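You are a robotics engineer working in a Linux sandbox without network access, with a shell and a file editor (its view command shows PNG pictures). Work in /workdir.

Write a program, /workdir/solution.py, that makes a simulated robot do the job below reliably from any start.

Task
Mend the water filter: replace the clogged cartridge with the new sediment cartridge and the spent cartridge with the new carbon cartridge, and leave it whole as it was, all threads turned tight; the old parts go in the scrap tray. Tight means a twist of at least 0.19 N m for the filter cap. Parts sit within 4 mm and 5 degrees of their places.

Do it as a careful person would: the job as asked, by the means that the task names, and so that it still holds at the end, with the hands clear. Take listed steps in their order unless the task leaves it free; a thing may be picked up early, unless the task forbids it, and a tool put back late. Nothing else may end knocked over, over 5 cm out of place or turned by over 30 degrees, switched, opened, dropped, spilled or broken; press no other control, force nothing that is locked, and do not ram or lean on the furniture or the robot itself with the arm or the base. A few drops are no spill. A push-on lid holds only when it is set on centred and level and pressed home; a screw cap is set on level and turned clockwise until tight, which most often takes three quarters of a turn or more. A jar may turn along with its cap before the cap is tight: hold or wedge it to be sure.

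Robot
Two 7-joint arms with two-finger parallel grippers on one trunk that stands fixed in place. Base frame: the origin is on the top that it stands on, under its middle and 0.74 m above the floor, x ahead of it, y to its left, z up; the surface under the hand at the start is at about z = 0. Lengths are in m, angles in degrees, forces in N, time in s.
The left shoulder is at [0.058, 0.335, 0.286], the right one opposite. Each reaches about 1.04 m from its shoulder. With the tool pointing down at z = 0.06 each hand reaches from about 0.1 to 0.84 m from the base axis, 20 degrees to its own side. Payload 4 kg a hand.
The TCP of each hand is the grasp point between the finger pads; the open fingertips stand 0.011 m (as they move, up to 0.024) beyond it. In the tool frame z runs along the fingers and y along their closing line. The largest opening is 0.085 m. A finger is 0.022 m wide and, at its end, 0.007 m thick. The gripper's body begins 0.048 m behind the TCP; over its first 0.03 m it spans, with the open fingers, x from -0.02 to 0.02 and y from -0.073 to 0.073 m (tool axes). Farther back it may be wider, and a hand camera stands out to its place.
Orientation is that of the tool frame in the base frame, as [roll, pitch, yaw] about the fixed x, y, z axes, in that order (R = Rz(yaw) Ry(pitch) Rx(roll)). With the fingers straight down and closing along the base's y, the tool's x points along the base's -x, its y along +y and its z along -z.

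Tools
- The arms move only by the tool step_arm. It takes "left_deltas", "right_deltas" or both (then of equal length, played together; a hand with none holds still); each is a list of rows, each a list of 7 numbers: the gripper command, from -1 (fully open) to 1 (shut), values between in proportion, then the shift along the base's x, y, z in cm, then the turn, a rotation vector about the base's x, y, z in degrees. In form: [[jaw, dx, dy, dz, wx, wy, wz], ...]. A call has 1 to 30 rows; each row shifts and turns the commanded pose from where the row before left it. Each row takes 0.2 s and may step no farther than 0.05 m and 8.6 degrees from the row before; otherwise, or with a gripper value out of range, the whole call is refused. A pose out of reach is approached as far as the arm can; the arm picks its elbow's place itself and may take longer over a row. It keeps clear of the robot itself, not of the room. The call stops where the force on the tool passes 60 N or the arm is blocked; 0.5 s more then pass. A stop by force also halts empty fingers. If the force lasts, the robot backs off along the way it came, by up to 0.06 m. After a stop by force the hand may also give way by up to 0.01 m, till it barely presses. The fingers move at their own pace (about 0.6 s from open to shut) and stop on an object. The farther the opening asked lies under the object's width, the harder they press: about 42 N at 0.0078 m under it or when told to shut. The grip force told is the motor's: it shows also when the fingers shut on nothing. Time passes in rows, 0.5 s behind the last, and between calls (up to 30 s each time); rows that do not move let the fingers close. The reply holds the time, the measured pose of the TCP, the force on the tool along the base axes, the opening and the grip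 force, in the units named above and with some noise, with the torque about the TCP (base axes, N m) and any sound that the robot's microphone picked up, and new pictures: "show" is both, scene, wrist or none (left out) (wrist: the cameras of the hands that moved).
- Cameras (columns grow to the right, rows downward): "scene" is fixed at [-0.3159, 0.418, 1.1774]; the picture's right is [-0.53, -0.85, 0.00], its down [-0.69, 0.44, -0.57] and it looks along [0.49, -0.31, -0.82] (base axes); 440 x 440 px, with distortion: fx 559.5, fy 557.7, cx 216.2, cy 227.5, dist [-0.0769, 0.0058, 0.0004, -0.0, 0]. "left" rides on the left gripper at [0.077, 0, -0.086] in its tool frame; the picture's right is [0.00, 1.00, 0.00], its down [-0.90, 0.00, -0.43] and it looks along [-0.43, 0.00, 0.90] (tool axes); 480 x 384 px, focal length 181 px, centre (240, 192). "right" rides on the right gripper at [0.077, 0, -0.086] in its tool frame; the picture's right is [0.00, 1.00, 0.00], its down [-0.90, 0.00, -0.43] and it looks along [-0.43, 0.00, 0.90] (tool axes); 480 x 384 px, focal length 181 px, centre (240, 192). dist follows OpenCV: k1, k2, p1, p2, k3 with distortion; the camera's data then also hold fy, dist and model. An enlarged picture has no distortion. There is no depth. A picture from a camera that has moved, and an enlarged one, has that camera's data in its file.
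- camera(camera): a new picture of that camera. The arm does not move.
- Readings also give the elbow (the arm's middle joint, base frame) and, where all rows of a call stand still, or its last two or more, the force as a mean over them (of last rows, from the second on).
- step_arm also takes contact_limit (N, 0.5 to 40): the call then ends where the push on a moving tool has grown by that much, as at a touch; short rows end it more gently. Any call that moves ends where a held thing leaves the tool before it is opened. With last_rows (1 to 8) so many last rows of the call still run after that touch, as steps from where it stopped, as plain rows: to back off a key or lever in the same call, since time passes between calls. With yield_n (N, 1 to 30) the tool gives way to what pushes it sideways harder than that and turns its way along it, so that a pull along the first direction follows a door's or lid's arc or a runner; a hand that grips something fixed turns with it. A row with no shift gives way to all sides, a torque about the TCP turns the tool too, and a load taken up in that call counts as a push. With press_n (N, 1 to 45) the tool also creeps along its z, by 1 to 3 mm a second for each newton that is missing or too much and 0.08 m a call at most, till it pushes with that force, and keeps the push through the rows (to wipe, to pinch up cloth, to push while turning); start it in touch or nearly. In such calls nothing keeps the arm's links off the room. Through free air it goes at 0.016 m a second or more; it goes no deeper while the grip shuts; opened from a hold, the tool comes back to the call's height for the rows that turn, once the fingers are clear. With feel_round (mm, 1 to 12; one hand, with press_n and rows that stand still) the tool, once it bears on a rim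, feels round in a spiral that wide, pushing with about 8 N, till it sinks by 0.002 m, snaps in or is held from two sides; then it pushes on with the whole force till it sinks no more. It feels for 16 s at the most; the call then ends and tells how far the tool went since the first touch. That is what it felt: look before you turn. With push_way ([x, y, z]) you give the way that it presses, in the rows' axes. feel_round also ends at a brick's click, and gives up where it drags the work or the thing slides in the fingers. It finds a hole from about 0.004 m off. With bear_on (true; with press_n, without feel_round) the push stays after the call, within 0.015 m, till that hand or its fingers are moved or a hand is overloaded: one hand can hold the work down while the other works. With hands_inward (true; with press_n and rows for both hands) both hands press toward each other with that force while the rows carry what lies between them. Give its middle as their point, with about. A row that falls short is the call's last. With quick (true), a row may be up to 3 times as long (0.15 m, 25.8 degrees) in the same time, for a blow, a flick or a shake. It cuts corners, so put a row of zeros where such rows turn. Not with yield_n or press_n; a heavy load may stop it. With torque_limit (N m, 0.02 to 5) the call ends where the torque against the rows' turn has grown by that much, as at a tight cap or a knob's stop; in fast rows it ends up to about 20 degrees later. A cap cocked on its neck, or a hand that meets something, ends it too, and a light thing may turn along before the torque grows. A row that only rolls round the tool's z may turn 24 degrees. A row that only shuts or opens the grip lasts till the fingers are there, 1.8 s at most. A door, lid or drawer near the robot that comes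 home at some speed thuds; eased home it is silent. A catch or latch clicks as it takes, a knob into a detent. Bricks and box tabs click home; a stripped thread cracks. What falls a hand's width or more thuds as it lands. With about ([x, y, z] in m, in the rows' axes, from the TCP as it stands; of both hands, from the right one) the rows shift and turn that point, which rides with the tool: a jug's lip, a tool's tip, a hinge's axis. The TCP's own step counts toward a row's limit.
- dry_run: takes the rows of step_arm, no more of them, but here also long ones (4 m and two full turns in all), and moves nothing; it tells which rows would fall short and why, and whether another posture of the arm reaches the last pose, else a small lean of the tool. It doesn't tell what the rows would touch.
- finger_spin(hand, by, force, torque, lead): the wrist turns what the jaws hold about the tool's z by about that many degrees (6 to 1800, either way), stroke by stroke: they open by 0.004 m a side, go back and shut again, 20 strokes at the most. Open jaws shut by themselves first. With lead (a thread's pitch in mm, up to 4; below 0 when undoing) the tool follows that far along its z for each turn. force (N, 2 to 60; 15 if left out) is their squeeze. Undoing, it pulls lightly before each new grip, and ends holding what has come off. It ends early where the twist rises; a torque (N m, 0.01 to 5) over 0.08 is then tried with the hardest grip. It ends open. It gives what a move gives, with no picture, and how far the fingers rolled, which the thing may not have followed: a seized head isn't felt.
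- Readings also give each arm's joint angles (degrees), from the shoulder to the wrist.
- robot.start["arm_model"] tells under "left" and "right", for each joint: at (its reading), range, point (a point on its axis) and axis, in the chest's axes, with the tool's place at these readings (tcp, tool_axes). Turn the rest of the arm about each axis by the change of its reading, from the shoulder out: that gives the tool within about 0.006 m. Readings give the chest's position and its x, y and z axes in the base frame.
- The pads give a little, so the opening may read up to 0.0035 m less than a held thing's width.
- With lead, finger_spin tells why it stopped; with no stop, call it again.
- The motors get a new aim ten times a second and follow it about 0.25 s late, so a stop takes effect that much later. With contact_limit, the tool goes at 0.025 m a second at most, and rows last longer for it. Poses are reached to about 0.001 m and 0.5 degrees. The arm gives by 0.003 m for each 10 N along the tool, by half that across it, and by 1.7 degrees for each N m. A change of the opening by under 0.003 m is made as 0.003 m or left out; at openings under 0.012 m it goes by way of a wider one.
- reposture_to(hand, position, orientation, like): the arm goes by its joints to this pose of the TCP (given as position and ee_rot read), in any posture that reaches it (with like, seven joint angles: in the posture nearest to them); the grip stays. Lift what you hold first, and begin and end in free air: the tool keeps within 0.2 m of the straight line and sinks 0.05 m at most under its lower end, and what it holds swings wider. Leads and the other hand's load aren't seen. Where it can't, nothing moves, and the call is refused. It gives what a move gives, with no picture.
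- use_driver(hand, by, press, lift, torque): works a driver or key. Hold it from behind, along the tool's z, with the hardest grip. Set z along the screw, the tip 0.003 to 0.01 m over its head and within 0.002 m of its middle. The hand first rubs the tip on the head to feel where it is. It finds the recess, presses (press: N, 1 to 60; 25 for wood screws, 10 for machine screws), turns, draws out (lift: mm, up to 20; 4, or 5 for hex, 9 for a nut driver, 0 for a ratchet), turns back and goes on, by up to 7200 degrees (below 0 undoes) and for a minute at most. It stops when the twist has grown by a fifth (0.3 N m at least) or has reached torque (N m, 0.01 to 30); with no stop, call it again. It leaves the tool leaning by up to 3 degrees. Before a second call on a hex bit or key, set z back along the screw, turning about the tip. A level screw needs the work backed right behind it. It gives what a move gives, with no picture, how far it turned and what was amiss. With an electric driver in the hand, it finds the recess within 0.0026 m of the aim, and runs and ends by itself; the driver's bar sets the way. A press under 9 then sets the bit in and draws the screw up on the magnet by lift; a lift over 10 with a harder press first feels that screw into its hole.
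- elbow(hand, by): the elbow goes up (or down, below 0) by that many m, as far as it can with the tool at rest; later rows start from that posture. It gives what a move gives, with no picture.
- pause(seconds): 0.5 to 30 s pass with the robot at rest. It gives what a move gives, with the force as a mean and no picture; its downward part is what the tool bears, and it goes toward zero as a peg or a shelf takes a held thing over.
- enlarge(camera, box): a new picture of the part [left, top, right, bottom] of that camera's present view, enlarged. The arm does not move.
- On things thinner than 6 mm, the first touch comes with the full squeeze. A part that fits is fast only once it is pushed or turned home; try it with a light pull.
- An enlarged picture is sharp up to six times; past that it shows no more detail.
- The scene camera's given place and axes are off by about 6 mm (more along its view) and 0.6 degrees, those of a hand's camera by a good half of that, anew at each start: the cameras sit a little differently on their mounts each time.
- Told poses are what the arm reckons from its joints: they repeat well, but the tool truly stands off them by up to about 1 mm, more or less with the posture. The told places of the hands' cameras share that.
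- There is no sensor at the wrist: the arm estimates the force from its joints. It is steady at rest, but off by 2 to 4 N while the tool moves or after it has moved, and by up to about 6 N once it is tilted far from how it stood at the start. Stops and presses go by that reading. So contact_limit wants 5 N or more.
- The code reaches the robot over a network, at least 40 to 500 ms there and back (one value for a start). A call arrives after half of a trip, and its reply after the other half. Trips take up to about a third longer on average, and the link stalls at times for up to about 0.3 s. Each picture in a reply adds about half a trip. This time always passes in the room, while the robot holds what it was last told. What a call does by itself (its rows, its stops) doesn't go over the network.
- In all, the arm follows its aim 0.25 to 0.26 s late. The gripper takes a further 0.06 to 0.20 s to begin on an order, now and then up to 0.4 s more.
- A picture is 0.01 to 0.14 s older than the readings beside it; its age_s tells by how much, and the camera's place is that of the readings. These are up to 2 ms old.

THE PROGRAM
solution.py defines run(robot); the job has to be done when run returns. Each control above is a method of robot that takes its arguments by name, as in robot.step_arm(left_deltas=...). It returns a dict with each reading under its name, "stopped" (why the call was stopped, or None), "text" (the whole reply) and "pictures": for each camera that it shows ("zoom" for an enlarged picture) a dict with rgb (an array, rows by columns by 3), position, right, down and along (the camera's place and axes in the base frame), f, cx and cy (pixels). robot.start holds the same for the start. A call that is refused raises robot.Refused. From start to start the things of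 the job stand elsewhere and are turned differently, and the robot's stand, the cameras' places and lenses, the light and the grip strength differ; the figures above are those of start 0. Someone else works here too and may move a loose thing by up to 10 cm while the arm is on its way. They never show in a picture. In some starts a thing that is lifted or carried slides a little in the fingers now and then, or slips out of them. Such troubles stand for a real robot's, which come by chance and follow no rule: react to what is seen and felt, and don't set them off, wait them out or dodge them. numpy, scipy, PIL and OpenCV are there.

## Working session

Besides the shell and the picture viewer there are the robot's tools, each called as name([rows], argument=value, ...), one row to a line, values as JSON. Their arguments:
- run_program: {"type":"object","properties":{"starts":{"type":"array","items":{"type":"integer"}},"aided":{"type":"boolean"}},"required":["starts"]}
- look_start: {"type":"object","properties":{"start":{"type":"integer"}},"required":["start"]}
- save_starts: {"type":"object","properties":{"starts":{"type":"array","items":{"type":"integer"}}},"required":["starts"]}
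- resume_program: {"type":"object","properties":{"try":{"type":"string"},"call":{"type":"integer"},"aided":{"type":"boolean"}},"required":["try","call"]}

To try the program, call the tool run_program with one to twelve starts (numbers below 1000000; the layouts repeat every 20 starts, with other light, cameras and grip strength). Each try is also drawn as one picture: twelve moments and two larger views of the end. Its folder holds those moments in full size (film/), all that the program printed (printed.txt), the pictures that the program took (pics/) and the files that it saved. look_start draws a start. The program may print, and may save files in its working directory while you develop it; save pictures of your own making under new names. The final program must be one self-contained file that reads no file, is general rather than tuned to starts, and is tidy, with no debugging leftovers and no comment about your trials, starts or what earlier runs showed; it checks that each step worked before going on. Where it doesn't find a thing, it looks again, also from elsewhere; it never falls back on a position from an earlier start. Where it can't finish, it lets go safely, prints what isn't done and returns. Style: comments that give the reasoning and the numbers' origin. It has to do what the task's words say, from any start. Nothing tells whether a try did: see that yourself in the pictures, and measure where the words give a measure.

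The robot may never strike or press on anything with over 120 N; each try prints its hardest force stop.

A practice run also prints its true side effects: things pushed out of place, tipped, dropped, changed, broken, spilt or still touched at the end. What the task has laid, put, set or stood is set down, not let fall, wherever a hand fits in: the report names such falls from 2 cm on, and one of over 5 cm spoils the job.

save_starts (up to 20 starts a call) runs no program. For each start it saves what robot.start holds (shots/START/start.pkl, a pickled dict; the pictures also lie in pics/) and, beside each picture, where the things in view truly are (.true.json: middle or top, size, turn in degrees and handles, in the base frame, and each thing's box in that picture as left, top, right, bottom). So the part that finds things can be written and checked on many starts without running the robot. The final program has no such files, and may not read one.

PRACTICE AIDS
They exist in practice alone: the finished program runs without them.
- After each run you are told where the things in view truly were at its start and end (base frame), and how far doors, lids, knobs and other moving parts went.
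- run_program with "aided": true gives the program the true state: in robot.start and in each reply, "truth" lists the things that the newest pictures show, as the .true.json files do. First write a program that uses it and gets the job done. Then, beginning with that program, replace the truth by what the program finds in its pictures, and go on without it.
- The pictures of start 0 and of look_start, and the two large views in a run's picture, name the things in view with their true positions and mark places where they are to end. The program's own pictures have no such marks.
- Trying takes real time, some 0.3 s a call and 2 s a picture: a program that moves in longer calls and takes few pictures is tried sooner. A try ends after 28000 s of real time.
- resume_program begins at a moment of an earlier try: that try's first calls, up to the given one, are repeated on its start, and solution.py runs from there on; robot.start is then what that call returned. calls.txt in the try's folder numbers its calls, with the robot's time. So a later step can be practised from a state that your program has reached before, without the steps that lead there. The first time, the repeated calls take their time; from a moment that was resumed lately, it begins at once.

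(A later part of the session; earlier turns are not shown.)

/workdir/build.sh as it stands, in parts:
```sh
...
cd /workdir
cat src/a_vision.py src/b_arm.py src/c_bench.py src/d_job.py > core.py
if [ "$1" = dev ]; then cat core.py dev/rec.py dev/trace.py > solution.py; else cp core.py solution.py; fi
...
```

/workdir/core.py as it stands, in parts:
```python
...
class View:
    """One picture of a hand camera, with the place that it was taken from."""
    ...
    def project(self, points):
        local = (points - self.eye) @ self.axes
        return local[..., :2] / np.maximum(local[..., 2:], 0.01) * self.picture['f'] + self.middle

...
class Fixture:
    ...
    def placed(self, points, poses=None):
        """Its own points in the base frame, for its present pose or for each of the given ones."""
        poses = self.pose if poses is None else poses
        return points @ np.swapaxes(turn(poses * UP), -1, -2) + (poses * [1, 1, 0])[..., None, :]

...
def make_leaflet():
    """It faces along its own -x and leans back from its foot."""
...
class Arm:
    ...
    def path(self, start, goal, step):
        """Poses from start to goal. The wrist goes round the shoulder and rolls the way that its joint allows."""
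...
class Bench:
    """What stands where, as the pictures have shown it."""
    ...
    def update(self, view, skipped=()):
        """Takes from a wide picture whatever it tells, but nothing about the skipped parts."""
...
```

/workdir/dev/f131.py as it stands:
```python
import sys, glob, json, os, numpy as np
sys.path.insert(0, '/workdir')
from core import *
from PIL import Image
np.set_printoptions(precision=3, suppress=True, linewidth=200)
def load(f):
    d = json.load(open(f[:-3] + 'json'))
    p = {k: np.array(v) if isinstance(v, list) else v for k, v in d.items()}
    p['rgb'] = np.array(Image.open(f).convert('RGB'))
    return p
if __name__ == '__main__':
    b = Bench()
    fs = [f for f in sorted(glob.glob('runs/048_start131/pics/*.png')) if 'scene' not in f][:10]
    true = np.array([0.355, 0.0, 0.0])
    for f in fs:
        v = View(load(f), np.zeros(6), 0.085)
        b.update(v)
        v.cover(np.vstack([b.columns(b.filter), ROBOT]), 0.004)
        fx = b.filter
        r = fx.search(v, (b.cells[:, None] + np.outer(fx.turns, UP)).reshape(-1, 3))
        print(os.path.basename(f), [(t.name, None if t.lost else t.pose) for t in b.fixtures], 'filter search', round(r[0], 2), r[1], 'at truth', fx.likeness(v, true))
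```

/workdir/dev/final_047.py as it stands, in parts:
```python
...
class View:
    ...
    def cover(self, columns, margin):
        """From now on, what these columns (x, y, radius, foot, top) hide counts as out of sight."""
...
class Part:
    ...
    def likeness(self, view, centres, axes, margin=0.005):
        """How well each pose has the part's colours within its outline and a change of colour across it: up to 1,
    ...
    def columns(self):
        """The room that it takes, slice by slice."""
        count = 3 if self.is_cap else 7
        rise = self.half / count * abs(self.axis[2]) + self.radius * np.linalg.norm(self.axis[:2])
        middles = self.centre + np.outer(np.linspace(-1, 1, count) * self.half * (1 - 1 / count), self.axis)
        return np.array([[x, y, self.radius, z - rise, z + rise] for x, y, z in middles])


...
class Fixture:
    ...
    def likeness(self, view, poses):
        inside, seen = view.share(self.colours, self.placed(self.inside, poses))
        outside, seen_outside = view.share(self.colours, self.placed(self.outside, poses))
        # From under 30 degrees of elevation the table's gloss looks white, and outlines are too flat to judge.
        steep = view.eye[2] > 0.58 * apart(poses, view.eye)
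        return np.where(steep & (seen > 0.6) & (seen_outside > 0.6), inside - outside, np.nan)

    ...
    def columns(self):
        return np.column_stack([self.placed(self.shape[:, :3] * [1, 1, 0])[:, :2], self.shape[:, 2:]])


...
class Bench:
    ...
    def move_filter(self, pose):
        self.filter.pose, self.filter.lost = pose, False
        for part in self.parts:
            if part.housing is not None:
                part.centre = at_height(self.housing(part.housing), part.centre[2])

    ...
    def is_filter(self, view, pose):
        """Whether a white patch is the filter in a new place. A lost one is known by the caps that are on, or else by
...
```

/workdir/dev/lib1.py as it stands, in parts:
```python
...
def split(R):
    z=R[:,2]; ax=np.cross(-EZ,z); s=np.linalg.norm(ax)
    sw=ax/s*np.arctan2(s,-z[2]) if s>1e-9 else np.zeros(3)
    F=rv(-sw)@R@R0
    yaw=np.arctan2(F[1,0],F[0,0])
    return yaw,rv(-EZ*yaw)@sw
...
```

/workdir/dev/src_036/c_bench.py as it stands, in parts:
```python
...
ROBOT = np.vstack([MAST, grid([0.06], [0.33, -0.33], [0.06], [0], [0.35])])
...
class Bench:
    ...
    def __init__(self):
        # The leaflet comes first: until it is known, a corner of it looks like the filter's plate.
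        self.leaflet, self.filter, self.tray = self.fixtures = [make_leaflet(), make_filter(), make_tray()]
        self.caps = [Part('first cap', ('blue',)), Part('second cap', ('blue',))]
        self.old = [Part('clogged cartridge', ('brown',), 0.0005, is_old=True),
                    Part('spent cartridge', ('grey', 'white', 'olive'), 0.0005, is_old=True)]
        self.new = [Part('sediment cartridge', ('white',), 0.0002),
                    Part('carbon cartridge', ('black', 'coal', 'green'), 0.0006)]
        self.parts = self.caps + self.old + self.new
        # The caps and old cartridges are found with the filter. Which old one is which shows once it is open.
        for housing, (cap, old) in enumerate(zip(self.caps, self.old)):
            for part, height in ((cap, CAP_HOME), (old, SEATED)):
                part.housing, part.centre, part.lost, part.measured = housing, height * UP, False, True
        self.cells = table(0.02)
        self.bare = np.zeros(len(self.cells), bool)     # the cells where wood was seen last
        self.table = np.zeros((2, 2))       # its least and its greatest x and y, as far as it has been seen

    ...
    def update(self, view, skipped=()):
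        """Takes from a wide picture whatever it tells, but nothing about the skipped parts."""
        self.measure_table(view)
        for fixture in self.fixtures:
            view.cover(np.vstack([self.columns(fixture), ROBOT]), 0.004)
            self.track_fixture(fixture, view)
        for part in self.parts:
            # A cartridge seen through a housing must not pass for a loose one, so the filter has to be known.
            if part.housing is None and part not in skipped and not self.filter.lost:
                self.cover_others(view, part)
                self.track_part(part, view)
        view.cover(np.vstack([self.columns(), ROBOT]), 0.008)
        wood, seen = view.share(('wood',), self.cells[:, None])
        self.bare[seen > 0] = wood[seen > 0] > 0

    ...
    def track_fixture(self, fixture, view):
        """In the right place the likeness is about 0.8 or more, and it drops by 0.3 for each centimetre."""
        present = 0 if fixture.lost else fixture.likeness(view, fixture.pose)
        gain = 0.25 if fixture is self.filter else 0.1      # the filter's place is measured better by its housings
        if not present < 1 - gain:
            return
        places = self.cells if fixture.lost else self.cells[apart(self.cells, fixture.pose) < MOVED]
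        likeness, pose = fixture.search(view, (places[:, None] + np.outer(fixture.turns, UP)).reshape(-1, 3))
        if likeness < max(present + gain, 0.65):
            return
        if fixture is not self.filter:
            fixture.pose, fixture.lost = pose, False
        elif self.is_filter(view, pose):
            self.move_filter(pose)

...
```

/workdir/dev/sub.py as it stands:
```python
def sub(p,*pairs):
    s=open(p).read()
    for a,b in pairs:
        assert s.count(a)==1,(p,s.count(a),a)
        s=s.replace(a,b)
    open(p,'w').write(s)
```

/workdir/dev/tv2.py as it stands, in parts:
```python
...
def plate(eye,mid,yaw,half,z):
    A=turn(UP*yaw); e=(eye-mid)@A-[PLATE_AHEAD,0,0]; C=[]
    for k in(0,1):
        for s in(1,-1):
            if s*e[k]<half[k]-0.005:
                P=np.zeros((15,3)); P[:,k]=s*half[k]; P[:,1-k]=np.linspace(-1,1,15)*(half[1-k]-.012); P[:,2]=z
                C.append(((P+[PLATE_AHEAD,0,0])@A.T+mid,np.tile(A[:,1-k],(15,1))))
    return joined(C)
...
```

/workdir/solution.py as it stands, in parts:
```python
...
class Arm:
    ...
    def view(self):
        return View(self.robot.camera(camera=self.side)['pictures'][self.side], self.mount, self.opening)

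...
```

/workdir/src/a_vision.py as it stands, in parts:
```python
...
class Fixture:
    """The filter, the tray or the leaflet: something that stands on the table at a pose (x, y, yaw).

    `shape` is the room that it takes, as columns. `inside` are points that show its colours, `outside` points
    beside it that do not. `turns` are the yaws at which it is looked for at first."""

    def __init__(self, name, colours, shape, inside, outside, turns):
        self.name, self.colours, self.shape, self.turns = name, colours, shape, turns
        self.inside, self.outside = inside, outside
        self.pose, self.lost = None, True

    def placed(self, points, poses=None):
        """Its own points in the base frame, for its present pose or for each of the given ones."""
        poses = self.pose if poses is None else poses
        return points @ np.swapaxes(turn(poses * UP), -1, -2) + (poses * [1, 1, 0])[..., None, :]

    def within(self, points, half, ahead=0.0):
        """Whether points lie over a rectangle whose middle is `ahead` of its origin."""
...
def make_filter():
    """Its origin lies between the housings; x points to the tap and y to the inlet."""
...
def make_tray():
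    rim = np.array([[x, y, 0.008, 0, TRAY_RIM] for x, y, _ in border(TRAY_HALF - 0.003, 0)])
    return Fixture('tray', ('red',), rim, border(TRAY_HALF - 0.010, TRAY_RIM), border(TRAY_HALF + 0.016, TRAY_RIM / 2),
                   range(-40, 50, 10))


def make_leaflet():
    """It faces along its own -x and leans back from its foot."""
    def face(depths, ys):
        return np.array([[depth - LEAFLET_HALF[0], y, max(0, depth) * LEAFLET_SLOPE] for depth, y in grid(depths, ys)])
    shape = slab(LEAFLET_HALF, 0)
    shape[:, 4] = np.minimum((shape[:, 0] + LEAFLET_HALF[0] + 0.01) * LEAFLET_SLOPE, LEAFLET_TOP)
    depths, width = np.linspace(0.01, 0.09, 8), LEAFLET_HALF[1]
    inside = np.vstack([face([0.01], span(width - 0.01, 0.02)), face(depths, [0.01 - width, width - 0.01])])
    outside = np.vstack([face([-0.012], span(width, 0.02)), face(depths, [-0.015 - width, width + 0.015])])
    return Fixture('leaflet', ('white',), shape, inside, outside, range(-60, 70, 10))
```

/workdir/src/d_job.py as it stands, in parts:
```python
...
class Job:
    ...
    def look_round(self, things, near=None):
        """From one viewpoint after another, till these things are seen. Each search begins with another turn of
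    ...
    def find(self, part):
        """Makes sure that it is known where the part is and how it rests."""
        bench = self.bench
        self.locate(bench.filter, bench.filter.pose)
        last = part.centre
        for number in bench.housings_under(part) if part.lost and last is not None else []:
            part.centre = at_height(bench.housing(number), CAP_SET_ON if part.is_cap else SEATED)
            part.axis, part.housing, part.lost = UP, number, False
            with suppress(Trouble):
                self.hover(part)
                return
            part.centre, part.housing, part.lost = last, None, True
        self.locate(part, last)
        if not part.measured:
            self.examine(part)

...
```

save_starts(starts=[260,261,262,263,264,265,266,267,268,269,270,271,272,273,274,275,276,277,278,279])

```text
shots/260: start.pkl, pics/000_scene.true.json, pics/000_right.true.json, pics/000_left.true.json
shots/261: start.pkl, pics/000_scene.true.json, pics/000_right.true.json, pics/000_left.true.json
shots/262: start.pkl, pics/000_scene.true.json, pics/000_right.true.json, pics/000_left.true.json
shots/263: start.pkl, pics/000_scene.true.json, pics/000_right.true.json, pics/000_left.true.json
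shots/264: start.pkl, pics/000_scene.true.json, pics/000_right.true.json, pics/000_left.true.json
shots/265: start.pkl, pics/000_scene.true.json, pics/000_right.true.json, pics/000_left.true.json
shots/266: start.pkl, pics/000_scene.true.json, pics/000_right.true.json, pics/000_left.true.json
shots/267: start.pkl, pics/000_scene.true.json, pics/000_right.true.json, pics/000_left.true.json
shots/268: start.pkl, pics/000_scene.true.json, pics/000_right.true.json, pics/000_left.true.json
shots/269: start.pkl, pics/000_scene.true.json, pics/000_right.true.json, pics/000_left.true.json
shots/270: start.pkl, pics/000_scene.true.json, pics/000_right.true.json, pics/000_left.true.json
shots/271: start.pkl, pics/000_scene.true.json, pics/000_right.true.json, pics/000_left.true.json
shots/272: start.pkl, pics/000_scene.true.json, pics/000_right.true.json, pics/000_left.true.json
shots/273: start.pkl, pics/000_scene.true.json, pics/000_right.true.json, pics/000_left.true.json
shots/274: start.pkl, pics/000_scene.true.json, pics/000_right.true.json, pics/000_left.true.json
shots/275: start.pkl, pics/000_scene.true.json, pics/000_right.true.json, pics/000_left.true.json
shots/276: start.pkl, pics/000_scene.true.json, pics/000_right.true.json, pics/000_left.true.json
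shots/277: start.pkl, pics/000_scene.true.json, pics/000_right.true.json, pics/000_left.true.json
shots/278: start.pkl, pics/000_scene.true.json, pics/000_right.true.json, pics/000_left.true.json
shots/279: start.pkl, pics/000_scene.true.json, pics/000_right.true.json, pics/000_left.true.json
```

save_starts(starts=[280,281,282,283,284,285,286,287,288,289,290,291,292,293,294,295,296,297,298,299])

```text
shots/280: start.pkl, pics/000_scene.true.json, pics/000_right.true.json, pics/000_left.true.json
shots/281: start.pkl, pics/000_scene.true.json, pics/000_right.true.json, pics/000_left.true.json
shots/282: start.pkl, pics/000_scene.true.json, pics/000_right.true.json, pics/000_left.true.json
shots/283: start.pkl, pics/000_scene.true.json, pics/000_right.true.json, pics/000_left.true.json
shots/284: start.pkl, pics/000_scene.true.json, pics/000_right.true.json, pics/000_left.true.json
shots/285: start.pkl, pics/000_scene.true.json, pics/000_right.true.json, pics/000_left.true.json
shots/286: start.pkl, pics/000_scene.true.json, pics/000_right.true.json, pics/000_left.true.json
shots/287: start.pkl, pics/000_scene.true.json, pics/000_right.true.json, pics/000_left.true.json
shots/288: start.pkl, pics/000_scene.true.json, pics/000_right.true.json, pics/000_left.true.json
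shots/289: start.pkl, pics/000_scene.true.json, pics/000_right.true.json, pics/000_left.true.json
shots/290: start.pkl, pics/000_scene.true.json, pics/000_right.true.json, pics/000_left.true.json
shots/291: start.pkl, pics/000_scene.true.json, pics/000_right.true.json, pics/000_left.true.json
shots/292: start.pkl, pics/000_scene.true.json, pics/000_right.true.json, pics/000_left.true.json
shots/293: start.pkl, pics/000_scene.true.json, pics/000_right.true.json, pics/000_left.true.json
shots/294: start.pkl, pics/000_scene.true.json, pics/000_right.true.json, pics/000_left.true.json
shots/295: start.pkl, pics/000_scene.true.json, pics/000_right.true.json, pics/000_left.true.json
shots/296: start.pkl, pics/000_scene.true.json, pics/000_right.true.json, pics/000_left.true.json
shots/297: start.pkl, pics/000_scene.true.json, pics/000_right.true.json, pics/000_left.true.json
shots/298: start.pkl, pics/000_scene.true.json, pics/000_right.true.json, pics/000_left.true.json
shots/299: start.pkl, pics/000_scene.true.json, pics/000_right.true.json, pics/000_left.true.json
```

save_starts(starts=[300,301,302,303,304,305,306,307,308,309,310,311,312,313,314,315,316,317,318,131])

```text
shots/300: start.pkl, pics/000_scene.true.json, pics/000_right.true.json, pics/000_left.true.json
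shots/301: start.pkl, pics/000_scene.true.json, pics/000_right.true.json, pics/000_left.true.json
shots/302: start.pkl, pics/000_scene.true.json, pics/000_right.true.json, pics/000_left.true.json
shots/303: start.pkl, pics/000_scene.true.json, pics/000_right.true.json, pics/000_left.true.json
shots/304: start.pkl, pics/000_scene.true.json, pics/000_right.true.json, pics/000_left.true.json
shots/305: start.pkl, pics/000_scene.true.json, pics/000_right.true.json, pics/000_left.true.json
shots/306: start.pkl, pics/000_scene.true.json, pics/000_right.true.json, pics/000_left.true.json
shots/307: start.pkl, pics/000_scene.true.json, pics/000_right.true.json, pics/000_left.true.json
shots/308: start.pkl, pics/000_scene.true.json, pics/000_right.true.json, pics/000_left.true.json
shots/309: start.pkl, pics/000_scene.true.json, pics/000_right.true.json, pics/000_left.true.json
shots/310: start.pkl, pics/000_scene.true.json, pics/000_right.true.json, pics/000_left.true.json
shots/311: start.pkl, pics/000_scene.true.json, pics/000_right.true.json, pics/000_left.true.json
shots/312: start.pkl, pics/000_scene.true.json, pics/000_right.true.json, pics/000_left.true.json
shots/313: start.pkl, pics/000_scene.true.json, pics/000_right.true.json, pics/000_left.true.json
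shots/314: start.pkl, pics/000_scene.true.json, pics/000_right.true.json, pics/000_left.true.json
shots/315: start.pkl, pics/000_scene.true.json, pics/000_right.true.json, pics/000_left.true.json
shots/316: start.pkl, pics/000_scene.true.json, pics/000_right.true.json, pics/000_left.true.json
shots/317: start.pkl, pics/000_scene.true.json, pics/000_right.true.json, pics/000_left.true.json
shots/318: start.pkl, pics/000_scene.true.json, pics/000_right.true.json, pics/000_left.true.json
shots/131: start.pkl, pics/000_scene.true.json, pics/000_right.true.json, pics/000_left.true.json
```

```bash
cd /workdir; cat shots/131/pics/000_right.true.json | head -c 1500; echo; python3 -c "
import pickle
d=pickle.load(open('shots/131/start.pkl','rb')); print(d.keys()); print(d['pictures']['left'].keys())"
```

```text
{"time_s": 0.0, "things": [{"name": "sediment cartridge", "centre": [0.424, 0.225, 0.063], "size": [0.039, 0.039, 0.125], "yaw": -40.0, "tilt": 0, "foot_top_z": [0.0, 0.125], "box": [351, 154, 400, 185]}, {"name": "carbon cartridge", "centre": [0.254, 0.234, 0.063], "size": [0.039, 0.039, 0.125], "yaw": 154.0, "tilt": 0, "foot_top_z": [0.0, 0.125], "box": [373, 74, 442, 101]}, {"name": "filter cap", "centre": [0.355, 0.058, 0.146], "size": [0.058, 0.058, 0.046], "yaw": -90.0, "tilt": 0, "foot_top_z": [0.123, 0.169], "box": [306, 129, 346, 164]}, {"name": "filter cap", "centre": [0.355, -0.058, 0.146], "size": [0.058, 0.058, 0.046], "yaw": -90.0, "tilt": 0, "foot_top_z": [0.123, 0.169], "box": [248, 129, 282, 164]}, {"name": "clogged cartridge", "centre": [0.355, 0.058, 0.101], "size": [0.039, 0.039, 0.125], "yaw": -90.0, "tilt": 0, "foot_top_z": [0.038, 0.163], "box": [298, 130, 311, 146]}, {"name": "spent cartridge", "centre": [0.355, -0.058, 0.101], "size": [0.039, 0.039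, 0.125], "yaw": -90.0, "tilt": 0, "foot_top_z": [0.038, 0.163]}, {"name": "scrap tray", "top": [0.345, -0.29, 0.004], "size": [0.194, 0.184], "yaw": -90.0}, {"name": "water filter", "centre": [0.383, 0.009, 0.068], "size": [0.248, 0.167, 0.135], "yaw": -90.0, "tilt": 0, "foot_top_z": [0.0, 0.135], "box": [235, 112, 332, 188]}, {"name": "leaflet", "centre": [0.659, 0.063, 0.133], "size": [0.42, 0.193, 0.265], "yaw": -92.0, "tilt": 0, "foot_top_z": [0.0, 0.265], "box": [219, 203, 394, 326]}, {"name": "scrap t
dict_keys(['stopped', 'text', 'time_s', 'left_position', 'left_ee_rot', 'left_wrist_force', 'left_ft_torque', 'left_opening', 'left_grasp_force', 'left_joint angles', 'left_elbow', 'right_position', 'right_ee_rot', 'right_wrist_force', 'right_ft_torque', 'right_opening', 'right_grasp_force', 'right_joint angles', 'right_elbow', 'chest position', 'chest axes', 'pictures', 'arm_model'])
dict_keys(['position', 'right', 'down', 'along', 'f', 'cx', 'cy', 'age_s', 'rgb'])
```

```bash
cd /workdir && cat > dev/sv.py <<'EOF'
"""first stage of the survey on saved starts: python dev/sv.py MODULE"""
import sys, glob, json, os, pickle, importlib, collections, time, numpy as np
sys.path[:0] = ['/workdir', '/workdir/dev']
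from multiprocessing import Pool
np.set_printoptions(precision=3, suppress=True, linewidth=200)
def layouts():
    L = collections.defaultdict(dict)
    for f in glob.glob('shots/*/pics/*.true.json'):
        n = int(f.split('/')[1]) % 20
        ts = json.load(open(f))['things']
        for t in ts:
            if 'centre' in t: L[n][t['name']] = np.array([*t['centre'][:2], t['yaw'] + 90])
        caps = [t['centre'] for t in ts if t['name'] == 'filter cap']
        if len(caps) == 2: L[n]['filter'] = np.array([*np.mean(caps, 0)[:2], 0])
    for d in L.values(): d['tray'] = d['scrap tray']
    return L
L = layouts()
def judge(b, n):
    out = {}
    for t in b.fixtures + b.new:
        if t.lost: out[t.name] = None
        else:
            p = t.pose if hasattr(t, 'pose') else t.centre
            out[t.name] = float(np.linalg.norm(p[:2] - L[n % 20][t.name][:2]))
    return out
def one(n):
    s = pickle.load(open('shots/%d/start.pkl' % n, 'rb'))
    b = M.Bench()
    for side in ('left', 'right'): b.update(M.View(s['pictures'][side], np.zeros(6), 0.085))
    return n, judge(b, n)
if __name__ == '__main__':
    M = importlib.import_module(sys.argv[1])
    ns = sorted(int(os.path.basename(d)) for d in glob.glob('shots/*'))
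    t0 = time.time()
    with Pool(2) as p: res = p.map(one, ns)
    for name in res[0][1]:
        v = [(n, r[name]) for n, r in res]
        print(name, 'lost', sum(e is None for _, e in v), 'good', sum(e is not None and e < 0.025 for _, e in v), 'off', [(n, round(e, 2)) for n, e in v if e is not None and e >= 0.025])
    print(len(ns), time.time() - t0)
EOF
python3 dev/sv.py final_047
```

```text
leaflet lost 0 good 137 off [(131, 0.3), (247, 0.05), (271, 0.18)]
filter lost 6 good 134 off []
tray lost 10 good 130 off []
sediment cartridge lost 28 good 111 off [(212, 0.03)]
carbon cartridge lost 28 good 112 off []
140 21.181703329086304
```

```bash
cd /workdir && cat > dev/sv2.py <<'EOF'
import sys; sys.path[:0] = ['/workdir', '/workdir/dev']
from sv import *
from f131 import load
import final_047 as M
def views():
    out = [('shot', int(os.path.basename(d)), side) for d in glob.glob('shots/*') for side in ('left', 'right')]
    for d in sorted(glob.glob('runs/03[67]_*') + glob.glob('runs/04[78]_*')):
        n = int(d.split('start')[1])
        fs = sorted((f for f in glob.glob(d + '/pics/*.png') if f.endswith(('left.png', 'right.png'))), key=lambda f: int(os.path.basename(f).split('_')[0]))
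        out += [('run', n, f) for f in fs[2:(60 if n == 131 else 10)]]
    return out
def get(key):
    kind, n, f = key
    p = pickle.load(open('shots/%d/start.pkl' % n, 'rb'))['pictures'][f] if kind == 'shot' else load(f)
    return M.View(p, np.zeros(6), 0.085)
def one(key):
    v = get(key); T = L[key[1] % 20]; b = M.Bench(); r = {}
    def search(fx):
        s, p = fx.search(v, (b.cells[:, None] + np.outer(fx.turns, M.UP)).reshape(-1, 3))
        return s, np.linalg.norm(p[:2] - T[fx.name][:2]), p
    v.cover(M.ROBOT, 0.004)
    r['leaf_open'] = search(b.leaflet); r['filter'] = search(b.filter); r['tray'] = search(b.tray)
    r['isf'] = b.is_filter(v, r['filter'][2])
    b.move_filter(T['filter'].copy())
    v.cover(np.vstack([b.columns(b.leaflet), M.ROBOT]), 0.004)
    r['leaf_cov'] = search(b.leaflet)
    r['leaf_true'] = b.leaflet.likeness(v, T['leaflet'])
    return key, r
if __name__ == '__main__':
    with Pool(2) as p: res = p.map(one, views())
    pickle.dump(res, open('dev/sv2.pkl', 'wb'))
    bins = [0.5, 0.6, 0.65, 0.7, 0.75, 0.8, 0.85, 0.9, 0.95, 1.01]
    print(len(res), bins)
    for k in ('leaf_open', 'leaf_cov', 'filter', 'tray'):
        a = np.array([r[k][:2] for _, r in res])
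        print(k, '\n  right', np.histogram(a[a[:, 1] < 0.025, 0], bins)[0], '\n  near ', np.histogram(a[(a[:, 1] >= 0.025) & (a[:, 1] < 0.13), 0], bins)[0], '\n  wrong', np.histogram(a[a[:, 1] >= 0.13, 0], bins)[0])
    print('filter wrong and passes the caps test', [(k[1], round(r['filter'][0], 2), r['filter'][2]) for k, r in res if r['filter'][1] > 0.025 and r['filter'][0] > 0.65 and r['isf']])
    print('filter right and fails the caps test', sum(r['filter'][1] < 0.025 and r['filter'][0] > 0.65 and not r['isf'] for k, r in res))
    t = np.array([r['leaf_true'] for _, r in res]); t = t[~np.isnan(t)]
    print('leaflet at its true pose', len(t), np.percentile(t, [0, 1, 5, 25, 50]))
    best = collections.defaultdict(float)
    for k, r in res:
        if r['leaf_cov'][1] < 0.025: best[k[1]] = max(best[k[1]], r['leaf_cov'][0])
    print('best true leaflet score per start, lowest', sorted((round(v, 2), k) for k, v in best.items())[:8], len(best))
EOF
time python3 dev/sv2.py
```

```text
650 [0.5, 0.6, 0.65, 0.7, 0.75, 0.8, 0.85, 0.9, 0.95, 1.01]
leaf_open 
  right [  0   0   0   2   0   4   4   6 347] 
  near  [19  8  3  6  1  1  0  0  0] 
  wrong [62 54 29 20  4 11  2  1  0]
leaf_cov 
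  right [  0   1   0   3   4   1   7   2 331] 
  near  [ 7 11  4  5  5  1  0  0  0] 
  wrong [17  1  0  4  0  1  3  0  0]
filter 
  right [  5   6  25  36  64  50 113 215  21] 
  near  [ 6 10 10  8  1  0  0  0  0] 
  wrong [21  5  3 11  8  7  3  0  0]
tray 
  right [  3   5   1   3   3   1   5  27 238] 
  near  [8 3 0 0 2 0 0 0 0] 
  wrong [0 0 0 0 0 0 0 0 0]
filter wrong and passes the caps test []
filter right and fails the caps test 131
leaflet at its true pose 322 [0.708 0.784 0.844 0.971 1.   ]
best true leaflet score per start, lowest [(np.float64(0.83), 211), (np.float64(0.86), 288), (np.float64(0.87), 251), (np.float64(0.88), 8), (np.float64(0.89), 228), (np.float64(0.91), 19), (np.float64(0.96), 313), (np.float64(1.0), 0)] 176
real	1m30.028s
user	2m41.873s
sys	0m14.243s
```

```bash
cd /workdir && cat > dev/sv3.py <<'EOF'
import sys; sys.path[:0] = ['/workdir', '/workdir/dev']
from sv2 import *
from PIL import Image, ImageDraw
res = pickle.load(open('dev/sv2.pkl', 'rb'))
bad = sorted([(k, r) for k, r in res if r['leaf_cov'][1] > 0.06 and r['leaf_cov'][0] > 0.65], key=lambda x: -x[1]['leaf_cov'][0])
bad2 = sorted([(k, r) for k, r in res if r['leaf_open'][1] > 0.13 and r['leaf_open'][0] > 0.84], key=lambda x: -x[1]['leaf_open'][0])
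for k, r in bad: print(k, np.round(r['leaf_cov'][:2], 2), r['leaf_cov'][2], L[k[1] % 20]['leaflet'])
print()
for k, r in bad2: print(k, np.round(r['leaf_open'][:2], 2), r['leaf_open'][2], L[k[1] % 20]['leaflet'])
o = Image.new('RGB', (480 * 4, 384 * 2))
for i, (k, r) in enumerate(bad[:8]):
    v = get(k); im = Image.fromarray(v.picture['rgb']); d = ImageDraw.Draw(im); fx = M.make_leaflet()
    for pts, c in ((fx.inside, 'lime'), (fx.outside, 'red')):
        for x, y in v.project(fx.placed(pts, r['leaf_cov'][2])): d.ellipse([x - 1.5, y - 1.5, x + 1.5, y + 1.5], fill=c)
    d.text((4, 4), '%s %.2f' % (k[1], r['leaf_cov'][0]), fill='yellow'); o.paste(im, (i % 4 * 480, i // 4 * 384))
o.save('dev/sv3.png')
EOF
python3 dev/sv3.py
```

```text
('run', 108, 'runs/036_start108/pics/025_left.png') [0.87 0.22] [ 0.686 -0.077 52.   ] [  0.625   0.13  -10.   ]
('run', 116, 'runs/037_start116/pics/025_left.png') [0.86 0.26] [ 0.651 -0.131 50.   ] [ 0.563  0.116 -7.   ]
('run', 136, 'runs/048_start136/pics/026_left.png') [0.86 0.28] [ 0.66  -0.143 50.   ] [ 0.563  0.116 -7.   ]
('run', 134, 'runs/048_start134/pics/006_left.png') [0.83 0.1 ] [ 0.598 -0.06  -6.   ] [ 0.586 -0.156 -8.   ]
('run', 115, 'runs/037_start115/pics/028_left.png') [0.81 0.29] [ 0.678 -0.188 50.   ] [0.551 0.076 4.   ]
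('run', 114, 'runs/037_start114/pics/006_left.png') [0.78 0.11] [ 0.598 -0.048 -6.   ] [ 0.586 -0.156 -8.   ]
('run', 138, 'runs/048_start138/pics/014_right.png') [0.77 0.07] [ 0.49   0.071 -2.   ] [ 0.482 -0.003  0.   ]
('run', 118, 'runs/037_start118/pics/012_right.png') [0.75 0.07] [ 0.485  0.064 -0.927] [ 0.482 -0.003  0.   ]
('run', 109, 'runs/036_start109/pics/032_left.png') [0.75 0.23] [  0.629   0.249 -50.   ] [0.56  0.031 8.   ]
('shot', 311, 'left') [0.74 0.16] [0.647 0.223 6.   ] [ 0.659  0.063 -2.   ]
('shot', 271, 'left') [0.74 0.18] [ 0.658  0.241 -1.   ] [ 0.659  0.063 -2.   ]
('shot', 234, 'right') [0.72 0.12] [ 0.577 -0.279 -8.125] [ 0.586 -0.156 -8.   ]
('run', 131, 'runs/048_start131/pics/022_left.png') [0.71 0.11] [ 0.657  0.17  -1.222] [ 0.659  0.063 -2.   ]
('run', 131, 'runs/048_start131/pics/189_left.png') [0.71 0.11] [ 0.658  0.168 -1.016] [ 0.659  0.063 -2.   ]
('run', 101, 'runs/036_start101/pics/031_left.png') [0.7  0.23] [  0.68   0.06 -62.  ] [ 0.588 -0.146  0.   ]
('run', 121, 'runs/047_start121/pics/026_left.png') [0.69 0.07] [ 0.592 -0.08   0.   ] [ 0.588 -0.146  0.   ]
('shot', 8, 'left') [0.67 0.08] [ 0.618  0.047 -5.6  ] [  0.625   0.13  -10.   ]

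('run', 107, 'runs/036_start107/pics/047_left.png') [0.91 0.26] [ 0.385 -0.042 -0.667] [ 0.619  0.077 -8.   ]
('run', 127, 'runs/047_start127/pics/046_left.png') [0.87 0.26] [ 0.383 -0.043 -2.   ] [ 0.619  0.077 -8.   ]
('run', 136, 'runs/048_start136/pics/026_left.png') [0.86 0.28] [ 0.66  -0.143 50.   ] [ 0.563  0.116 -7.   ]
```

View /workdir/dev/sv3.png

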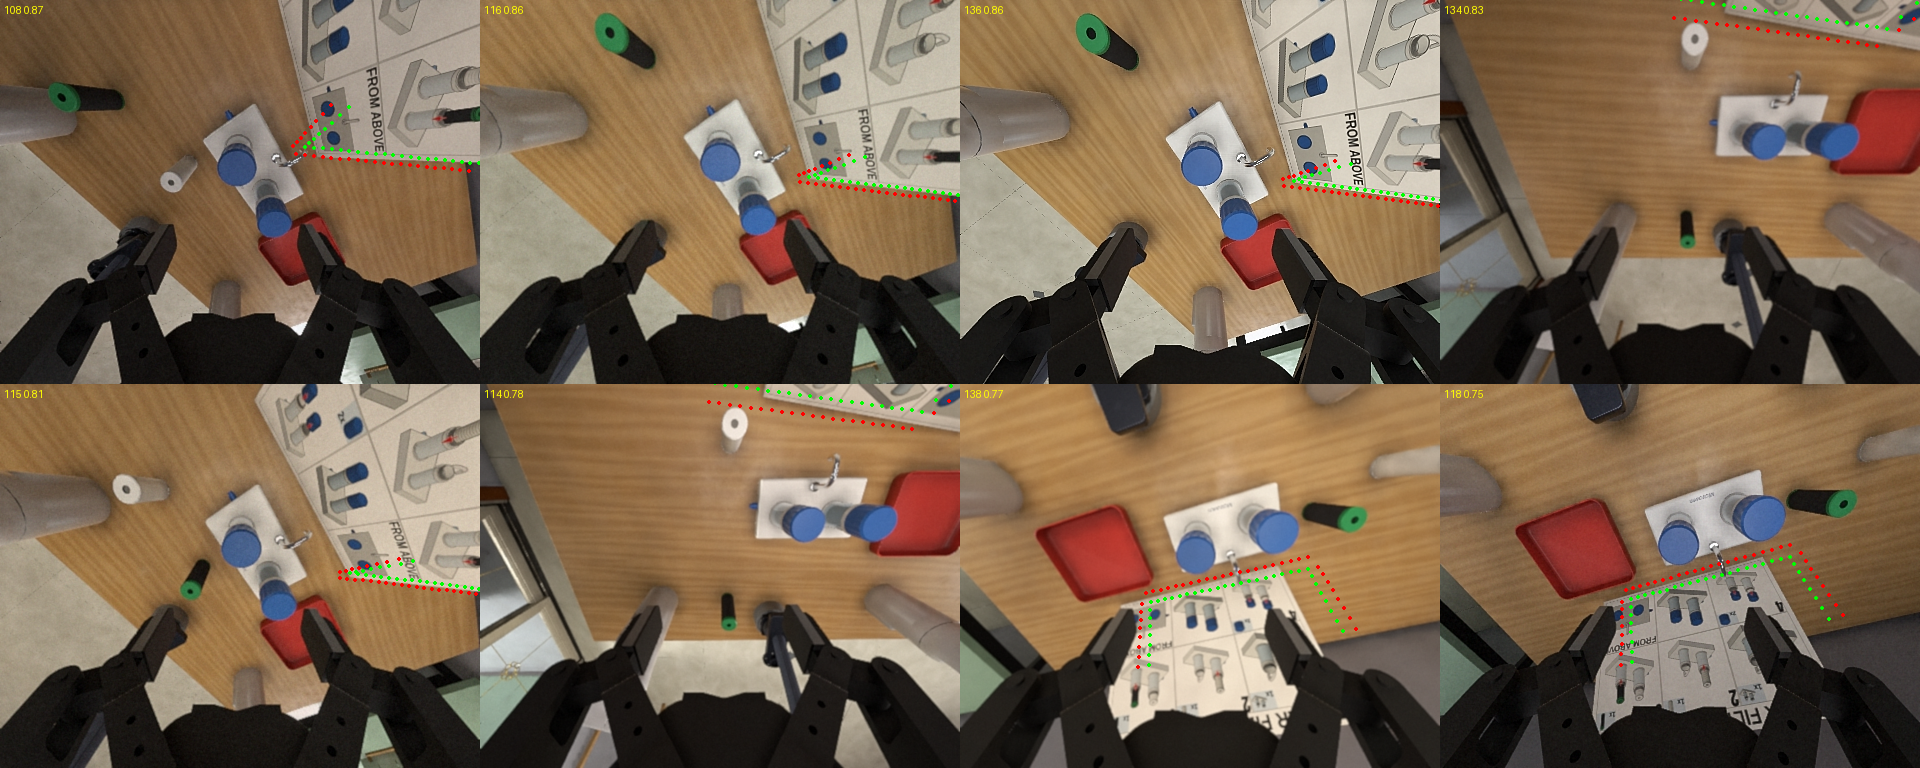

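```bash
cd /workdir && sed -n 1034,1094p solution.py && python3 - <<'EOF'
import sys; sys.path.insert(0,'dev')
from sub import sub
sub('src/a_vision.py',
('''    beside it that do not. `turns` are the yaws at which it is looked for at first."""

    def __init__(self, name, colours, shape, inside, outside, turns):
        self.name, self.colours, self.shape, self.turns = name, colours, shape, turns
        self.inside, self.outside = inside, outside
''','''    beside it that do not. `turns` are the yaws at which it is looked for, and a find needs a likeness of `enough`."""

    def __init__(self, name, colours, shape, inside, outside, turns, enough=0.65):
        self.name, self.colours, self.shape, self.turns = name, colours, shape, turns
        self.inside, self.outside, self.enough = inside, outside, enough
'''),
('''    """It faces along its own -x and leans back from its foot."""
''','''    """It faces along its own -x and leans back from its foot. The foot is most of its outline, so any long white edge
    has a likeness of up to 0.87; seen whole it has 0.95 or more."""
'''),
('''inside, outside, range(-60, 70, 10))''','''inside, outside, range(-60, 70, 10), enough=0.9)'''))
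sub('src/c_bench.py',
('''        # The leaflet comes first: until it is known, a corner of it looks like the filter's plate.
        self.leaflet, self.filter, self.tray = self.fixtures = [make_leaflet(), make_filter(), make_tray()]
''','''        self.filter, self.leaflet, self.tray = self.fixtures = [make_filter(), make_leaflet(), make_tray()]
'''),
('''        for fixture in self.fixtures:
            view.cover(np.vstack([self.columns(fixture), ROBOT]), 0.004)
            self.track_fixture(fixture, view)
        for part in self.parts:
            # A cartridge seen through a housing must not pass for a loose one, so the filter has to be known.
            if''','''        # The filter, which its caps mark, has to be known before anything else is looked for. Otherwise its plate may
        # pass for the leaflet, and a cartridge seen through a housing for a loose one.
        for fixture in self.fixtures:
            if fixture is self.filter or not self.filter.lost:
                view.cover(np.vstack([self.columns(fixture), ROBOT]), 0.004)
                self.track_fixture(fixture, view)
        for part in self.parts:
            if'''),
('''max(present + gain, 0.65)''','''max(present + gain, fixture.enough)'''))
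sub('src/d_job.py',
('''        bench = self.bench
        for arm in self.arms:
            bench.update(View(self.robot.start['pictures'][arm.side], arm.mount, arm.opening))
        self.look_round(bench.fixtures + bench.new)
''','''        bench = self.bench
        if self.searches:
            # A wrong find may hide what is missing, so a second survey starts afresh.
            for thing in bench.fixtures + bench.new:
                thing.lost = True
        else:
            # Each picture is used twice, since what one shows helps to read the other.
            for arm in 2 * self.arms:
                bench.update(View(self.robot.start['pictures'][arm.side], arm.mount, arm.opening))
        self.look_round(bench.fixtures + bench.new)
'''))
EOF
./build.sh; sed -i "s/for side in ('left', 'right'): b.update/for side in ('left', 'right') * (1 if sys.argv[1].startswith('final_047') else 2): b.update/" dev/sv.py; python3 dev/sv.py core; cp dev/final_047.py solution.py
```

```text
    # Getting about

    def cross(self, arm, goal):
        """Straight up, across at the lowest height that clears everything by 2 cm, and straight down. It may pass
        the mast and the wall about as closely as it does at its ends. Tells whether there was such a way."""
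        columns = self.bench.columns(arm.held)
        for height in np.arange(carrying_height(arm.held), 0.5, 0.03):
            start, end = (level_with(pose, max(pose.position[2], height)) for pose in (arm.aim, goal))
            swept = [arm.spheres(pose, arm.opening) for pose in arm.path(start, end, 0.03)]
            sides = [self.bench.room_at_sides(spheres) for spheres in swept]
            if (arm.reaches(end, most_roll=160) and min(sides) > min(0.025, sides[0], sides[-1]) - 0.005
                    and gaps(np.vstack(swept), np.vstack([columns, ROBOT[:1]])).min() > 0.02):
                arm.move(start)
                arm.move(end, step=0.03 if arm.held else 0.045)
                arm.move(goal)
                return True
        return False

    def go(self, arm, goal):
        """Directly, or else with 6 cm more room to the wall at its ends and by the open middle of its own side."""
        middle = np.array([0.35, 0.25 * arm.sign, LOOKOUT])
        first, last = (moved(pose, [-0.06, 0, 0]) for pose in (arm.aim, goal))
        detours = [level_with(pose, max(pose.position[2], carrying_height(arm.held)))
                   for pose in (first, Pose(middle, tool_axes(arm.heading(middle))), last)]
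        while not self.cross(arm, goal):
            if not detours:
                raise Trouble(f'the {arm.side} arm has no free way')
            self.cross(arm, detours.pop(0))

    def straighten(self, arm, outward):
        """Takes the hand to 0.4 m from its shoulder, turned so far to its own side, and there the arm into its plainest
        posture: the elbow up and nothing wound."""
        yaw = float(arm.sign * outward)
        place = at_height(arm.shoulder + turn(yaw * UP) @ [0.4, 0, 0], LOOKOUT)
        self.go(arm, Pose(place, tool_axes(yaw)))
        arm.command('reposture_to', position=place.tolist(), orientation=[180, 0, yaw],
                    like=[-outward, 12, 0, 78, 0, 90, 0])

    def unwind(self, arm):
        """On the side that takes the first joint away from its end."""
        self.straighten(arm, 35 if arm.winding > 0 else -35)

    def park(self, arm):
        """Out of the other arm's way."""
        if not arm.parked:
            if arm.needs_unwinding:
                self.unwind(arm)
            self.straighten(arm, 52)
            arm.parked = True

    def travel(self, arm, goal):
        for other in self.arms:
            if other is not arm:
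                self.park(other)
        if not arm.needs_unwinding:
            self.go(arm, goal)
        if arm.needs_unwinding:
            self.unwind(arm)
            self.go(arm, goal)

1691 core.py
filter lost 5 good 135 off []
leaflet lost 12 good 128 off []
tray lost 10 good 130 off []
sediment cartridge lost 19 good 117 off [(212, 0.03), (233, 0.52), (238, 0.04), (258, 0.04)]
carbon cartridge lost 27 good 113 off []
140 42.55202794075012
```

```bash
cd /workdir && cat build.sh && wc -l src/*.py core.py solution.py && cat dev/sv.py
```

```text
#!/bin/bash
# ./build.sh        -> final solution.py ;  ./build.sh dev -> with recorder and trace
cd /workdir
cat src/a_vision.py src/b_arm.py src/c_bench.py src/d_job.py > core.py
if [ "$1" = dev ]; then cat core.py dev/rec.py dev/trace.py > solution.py; else cp core.py solution.py; fi
python -m py_compile solution.py && wc -l core.py
   492 src/a_vision.py
   272 src/b_arm.py
   210 src/c_bench.py
   717 src/d_job.py
  1691 core.py
  1683 solution.py
  5065 total
"""first stage of the survey on saved starts: python dev/sv.py MODULE"""
import sys, glob, json, os, pickle, importlib, collections, time, numpy as np
sys.path[:0] = ['/workdir', '/workdir/dev']
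from multiprocessing import Pool
np.set_printoptions(precision=3, suppress=True, linewidth=200)
def layouts():
    L = collections.defaultdict(dict)
    for f in glob.glob('shots/*/pics/*.true.json'):
        n = int(f.split('/')[1]) % 20
        ts = json.load(open(f))['things']
        for t in ts:
            if 'centre' in t: L[n][t['name']] = np.array([*t['centre'][:2], t['yaw'] + 90])
        caps = [t['centre'] for t in ts if t['name'] == 'filter cap']
        if len(caps) == 2: L[n]['filter'] = np.array([*np.mean(caps, 0)[:2], 0])
    for d in L.values(): d['tray'] = d['scrap tray']
    return L
L = layouts()
def judge(b, n):
    out = {}
    for t in b.fixtures + b.new:
        if t.lost: out[t.name] = None
        else:
            p = t.pose if hasattr(t, 'pose') else t.centre
            out[t.name] = float(np.linalg.norm(p[:2] - L[n % 20][t.name][:2]))
    return out
def one(n):
    s = pickle.load(open('shots/%d/start.pkl' % n, 'rb'))
    b = M.Bench()
    for side in ('left', 'right') * (1 if sys.argv[1].startswith('final_047') else 2): b.update(M.View(s['pictures'][side], np.zeros(6), 0.085))
    return n, judge(b, n)
if __name__ == '__main__':
    M = importlib.import_module(sys.argv[1])
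    ns = sorted(int(os.path.basename(d)) for d in glob.glob('shots/*'))
    t0 = time.time()
    with Pool(2) as p: res = p.map(one, ns)
    for name in res[0][1]:
        v = [(n, r[name]) for n, r in res]
        print(name, 'lost', sum(e is None for _, e in v), 'good', sum(e is not None and e < 0.025 for _, e in v), 'off', [(n, round(e, 2)) for n, e in v if e is not None and e >= 0.025])
    print(len(ns), time.time() - t0)
```

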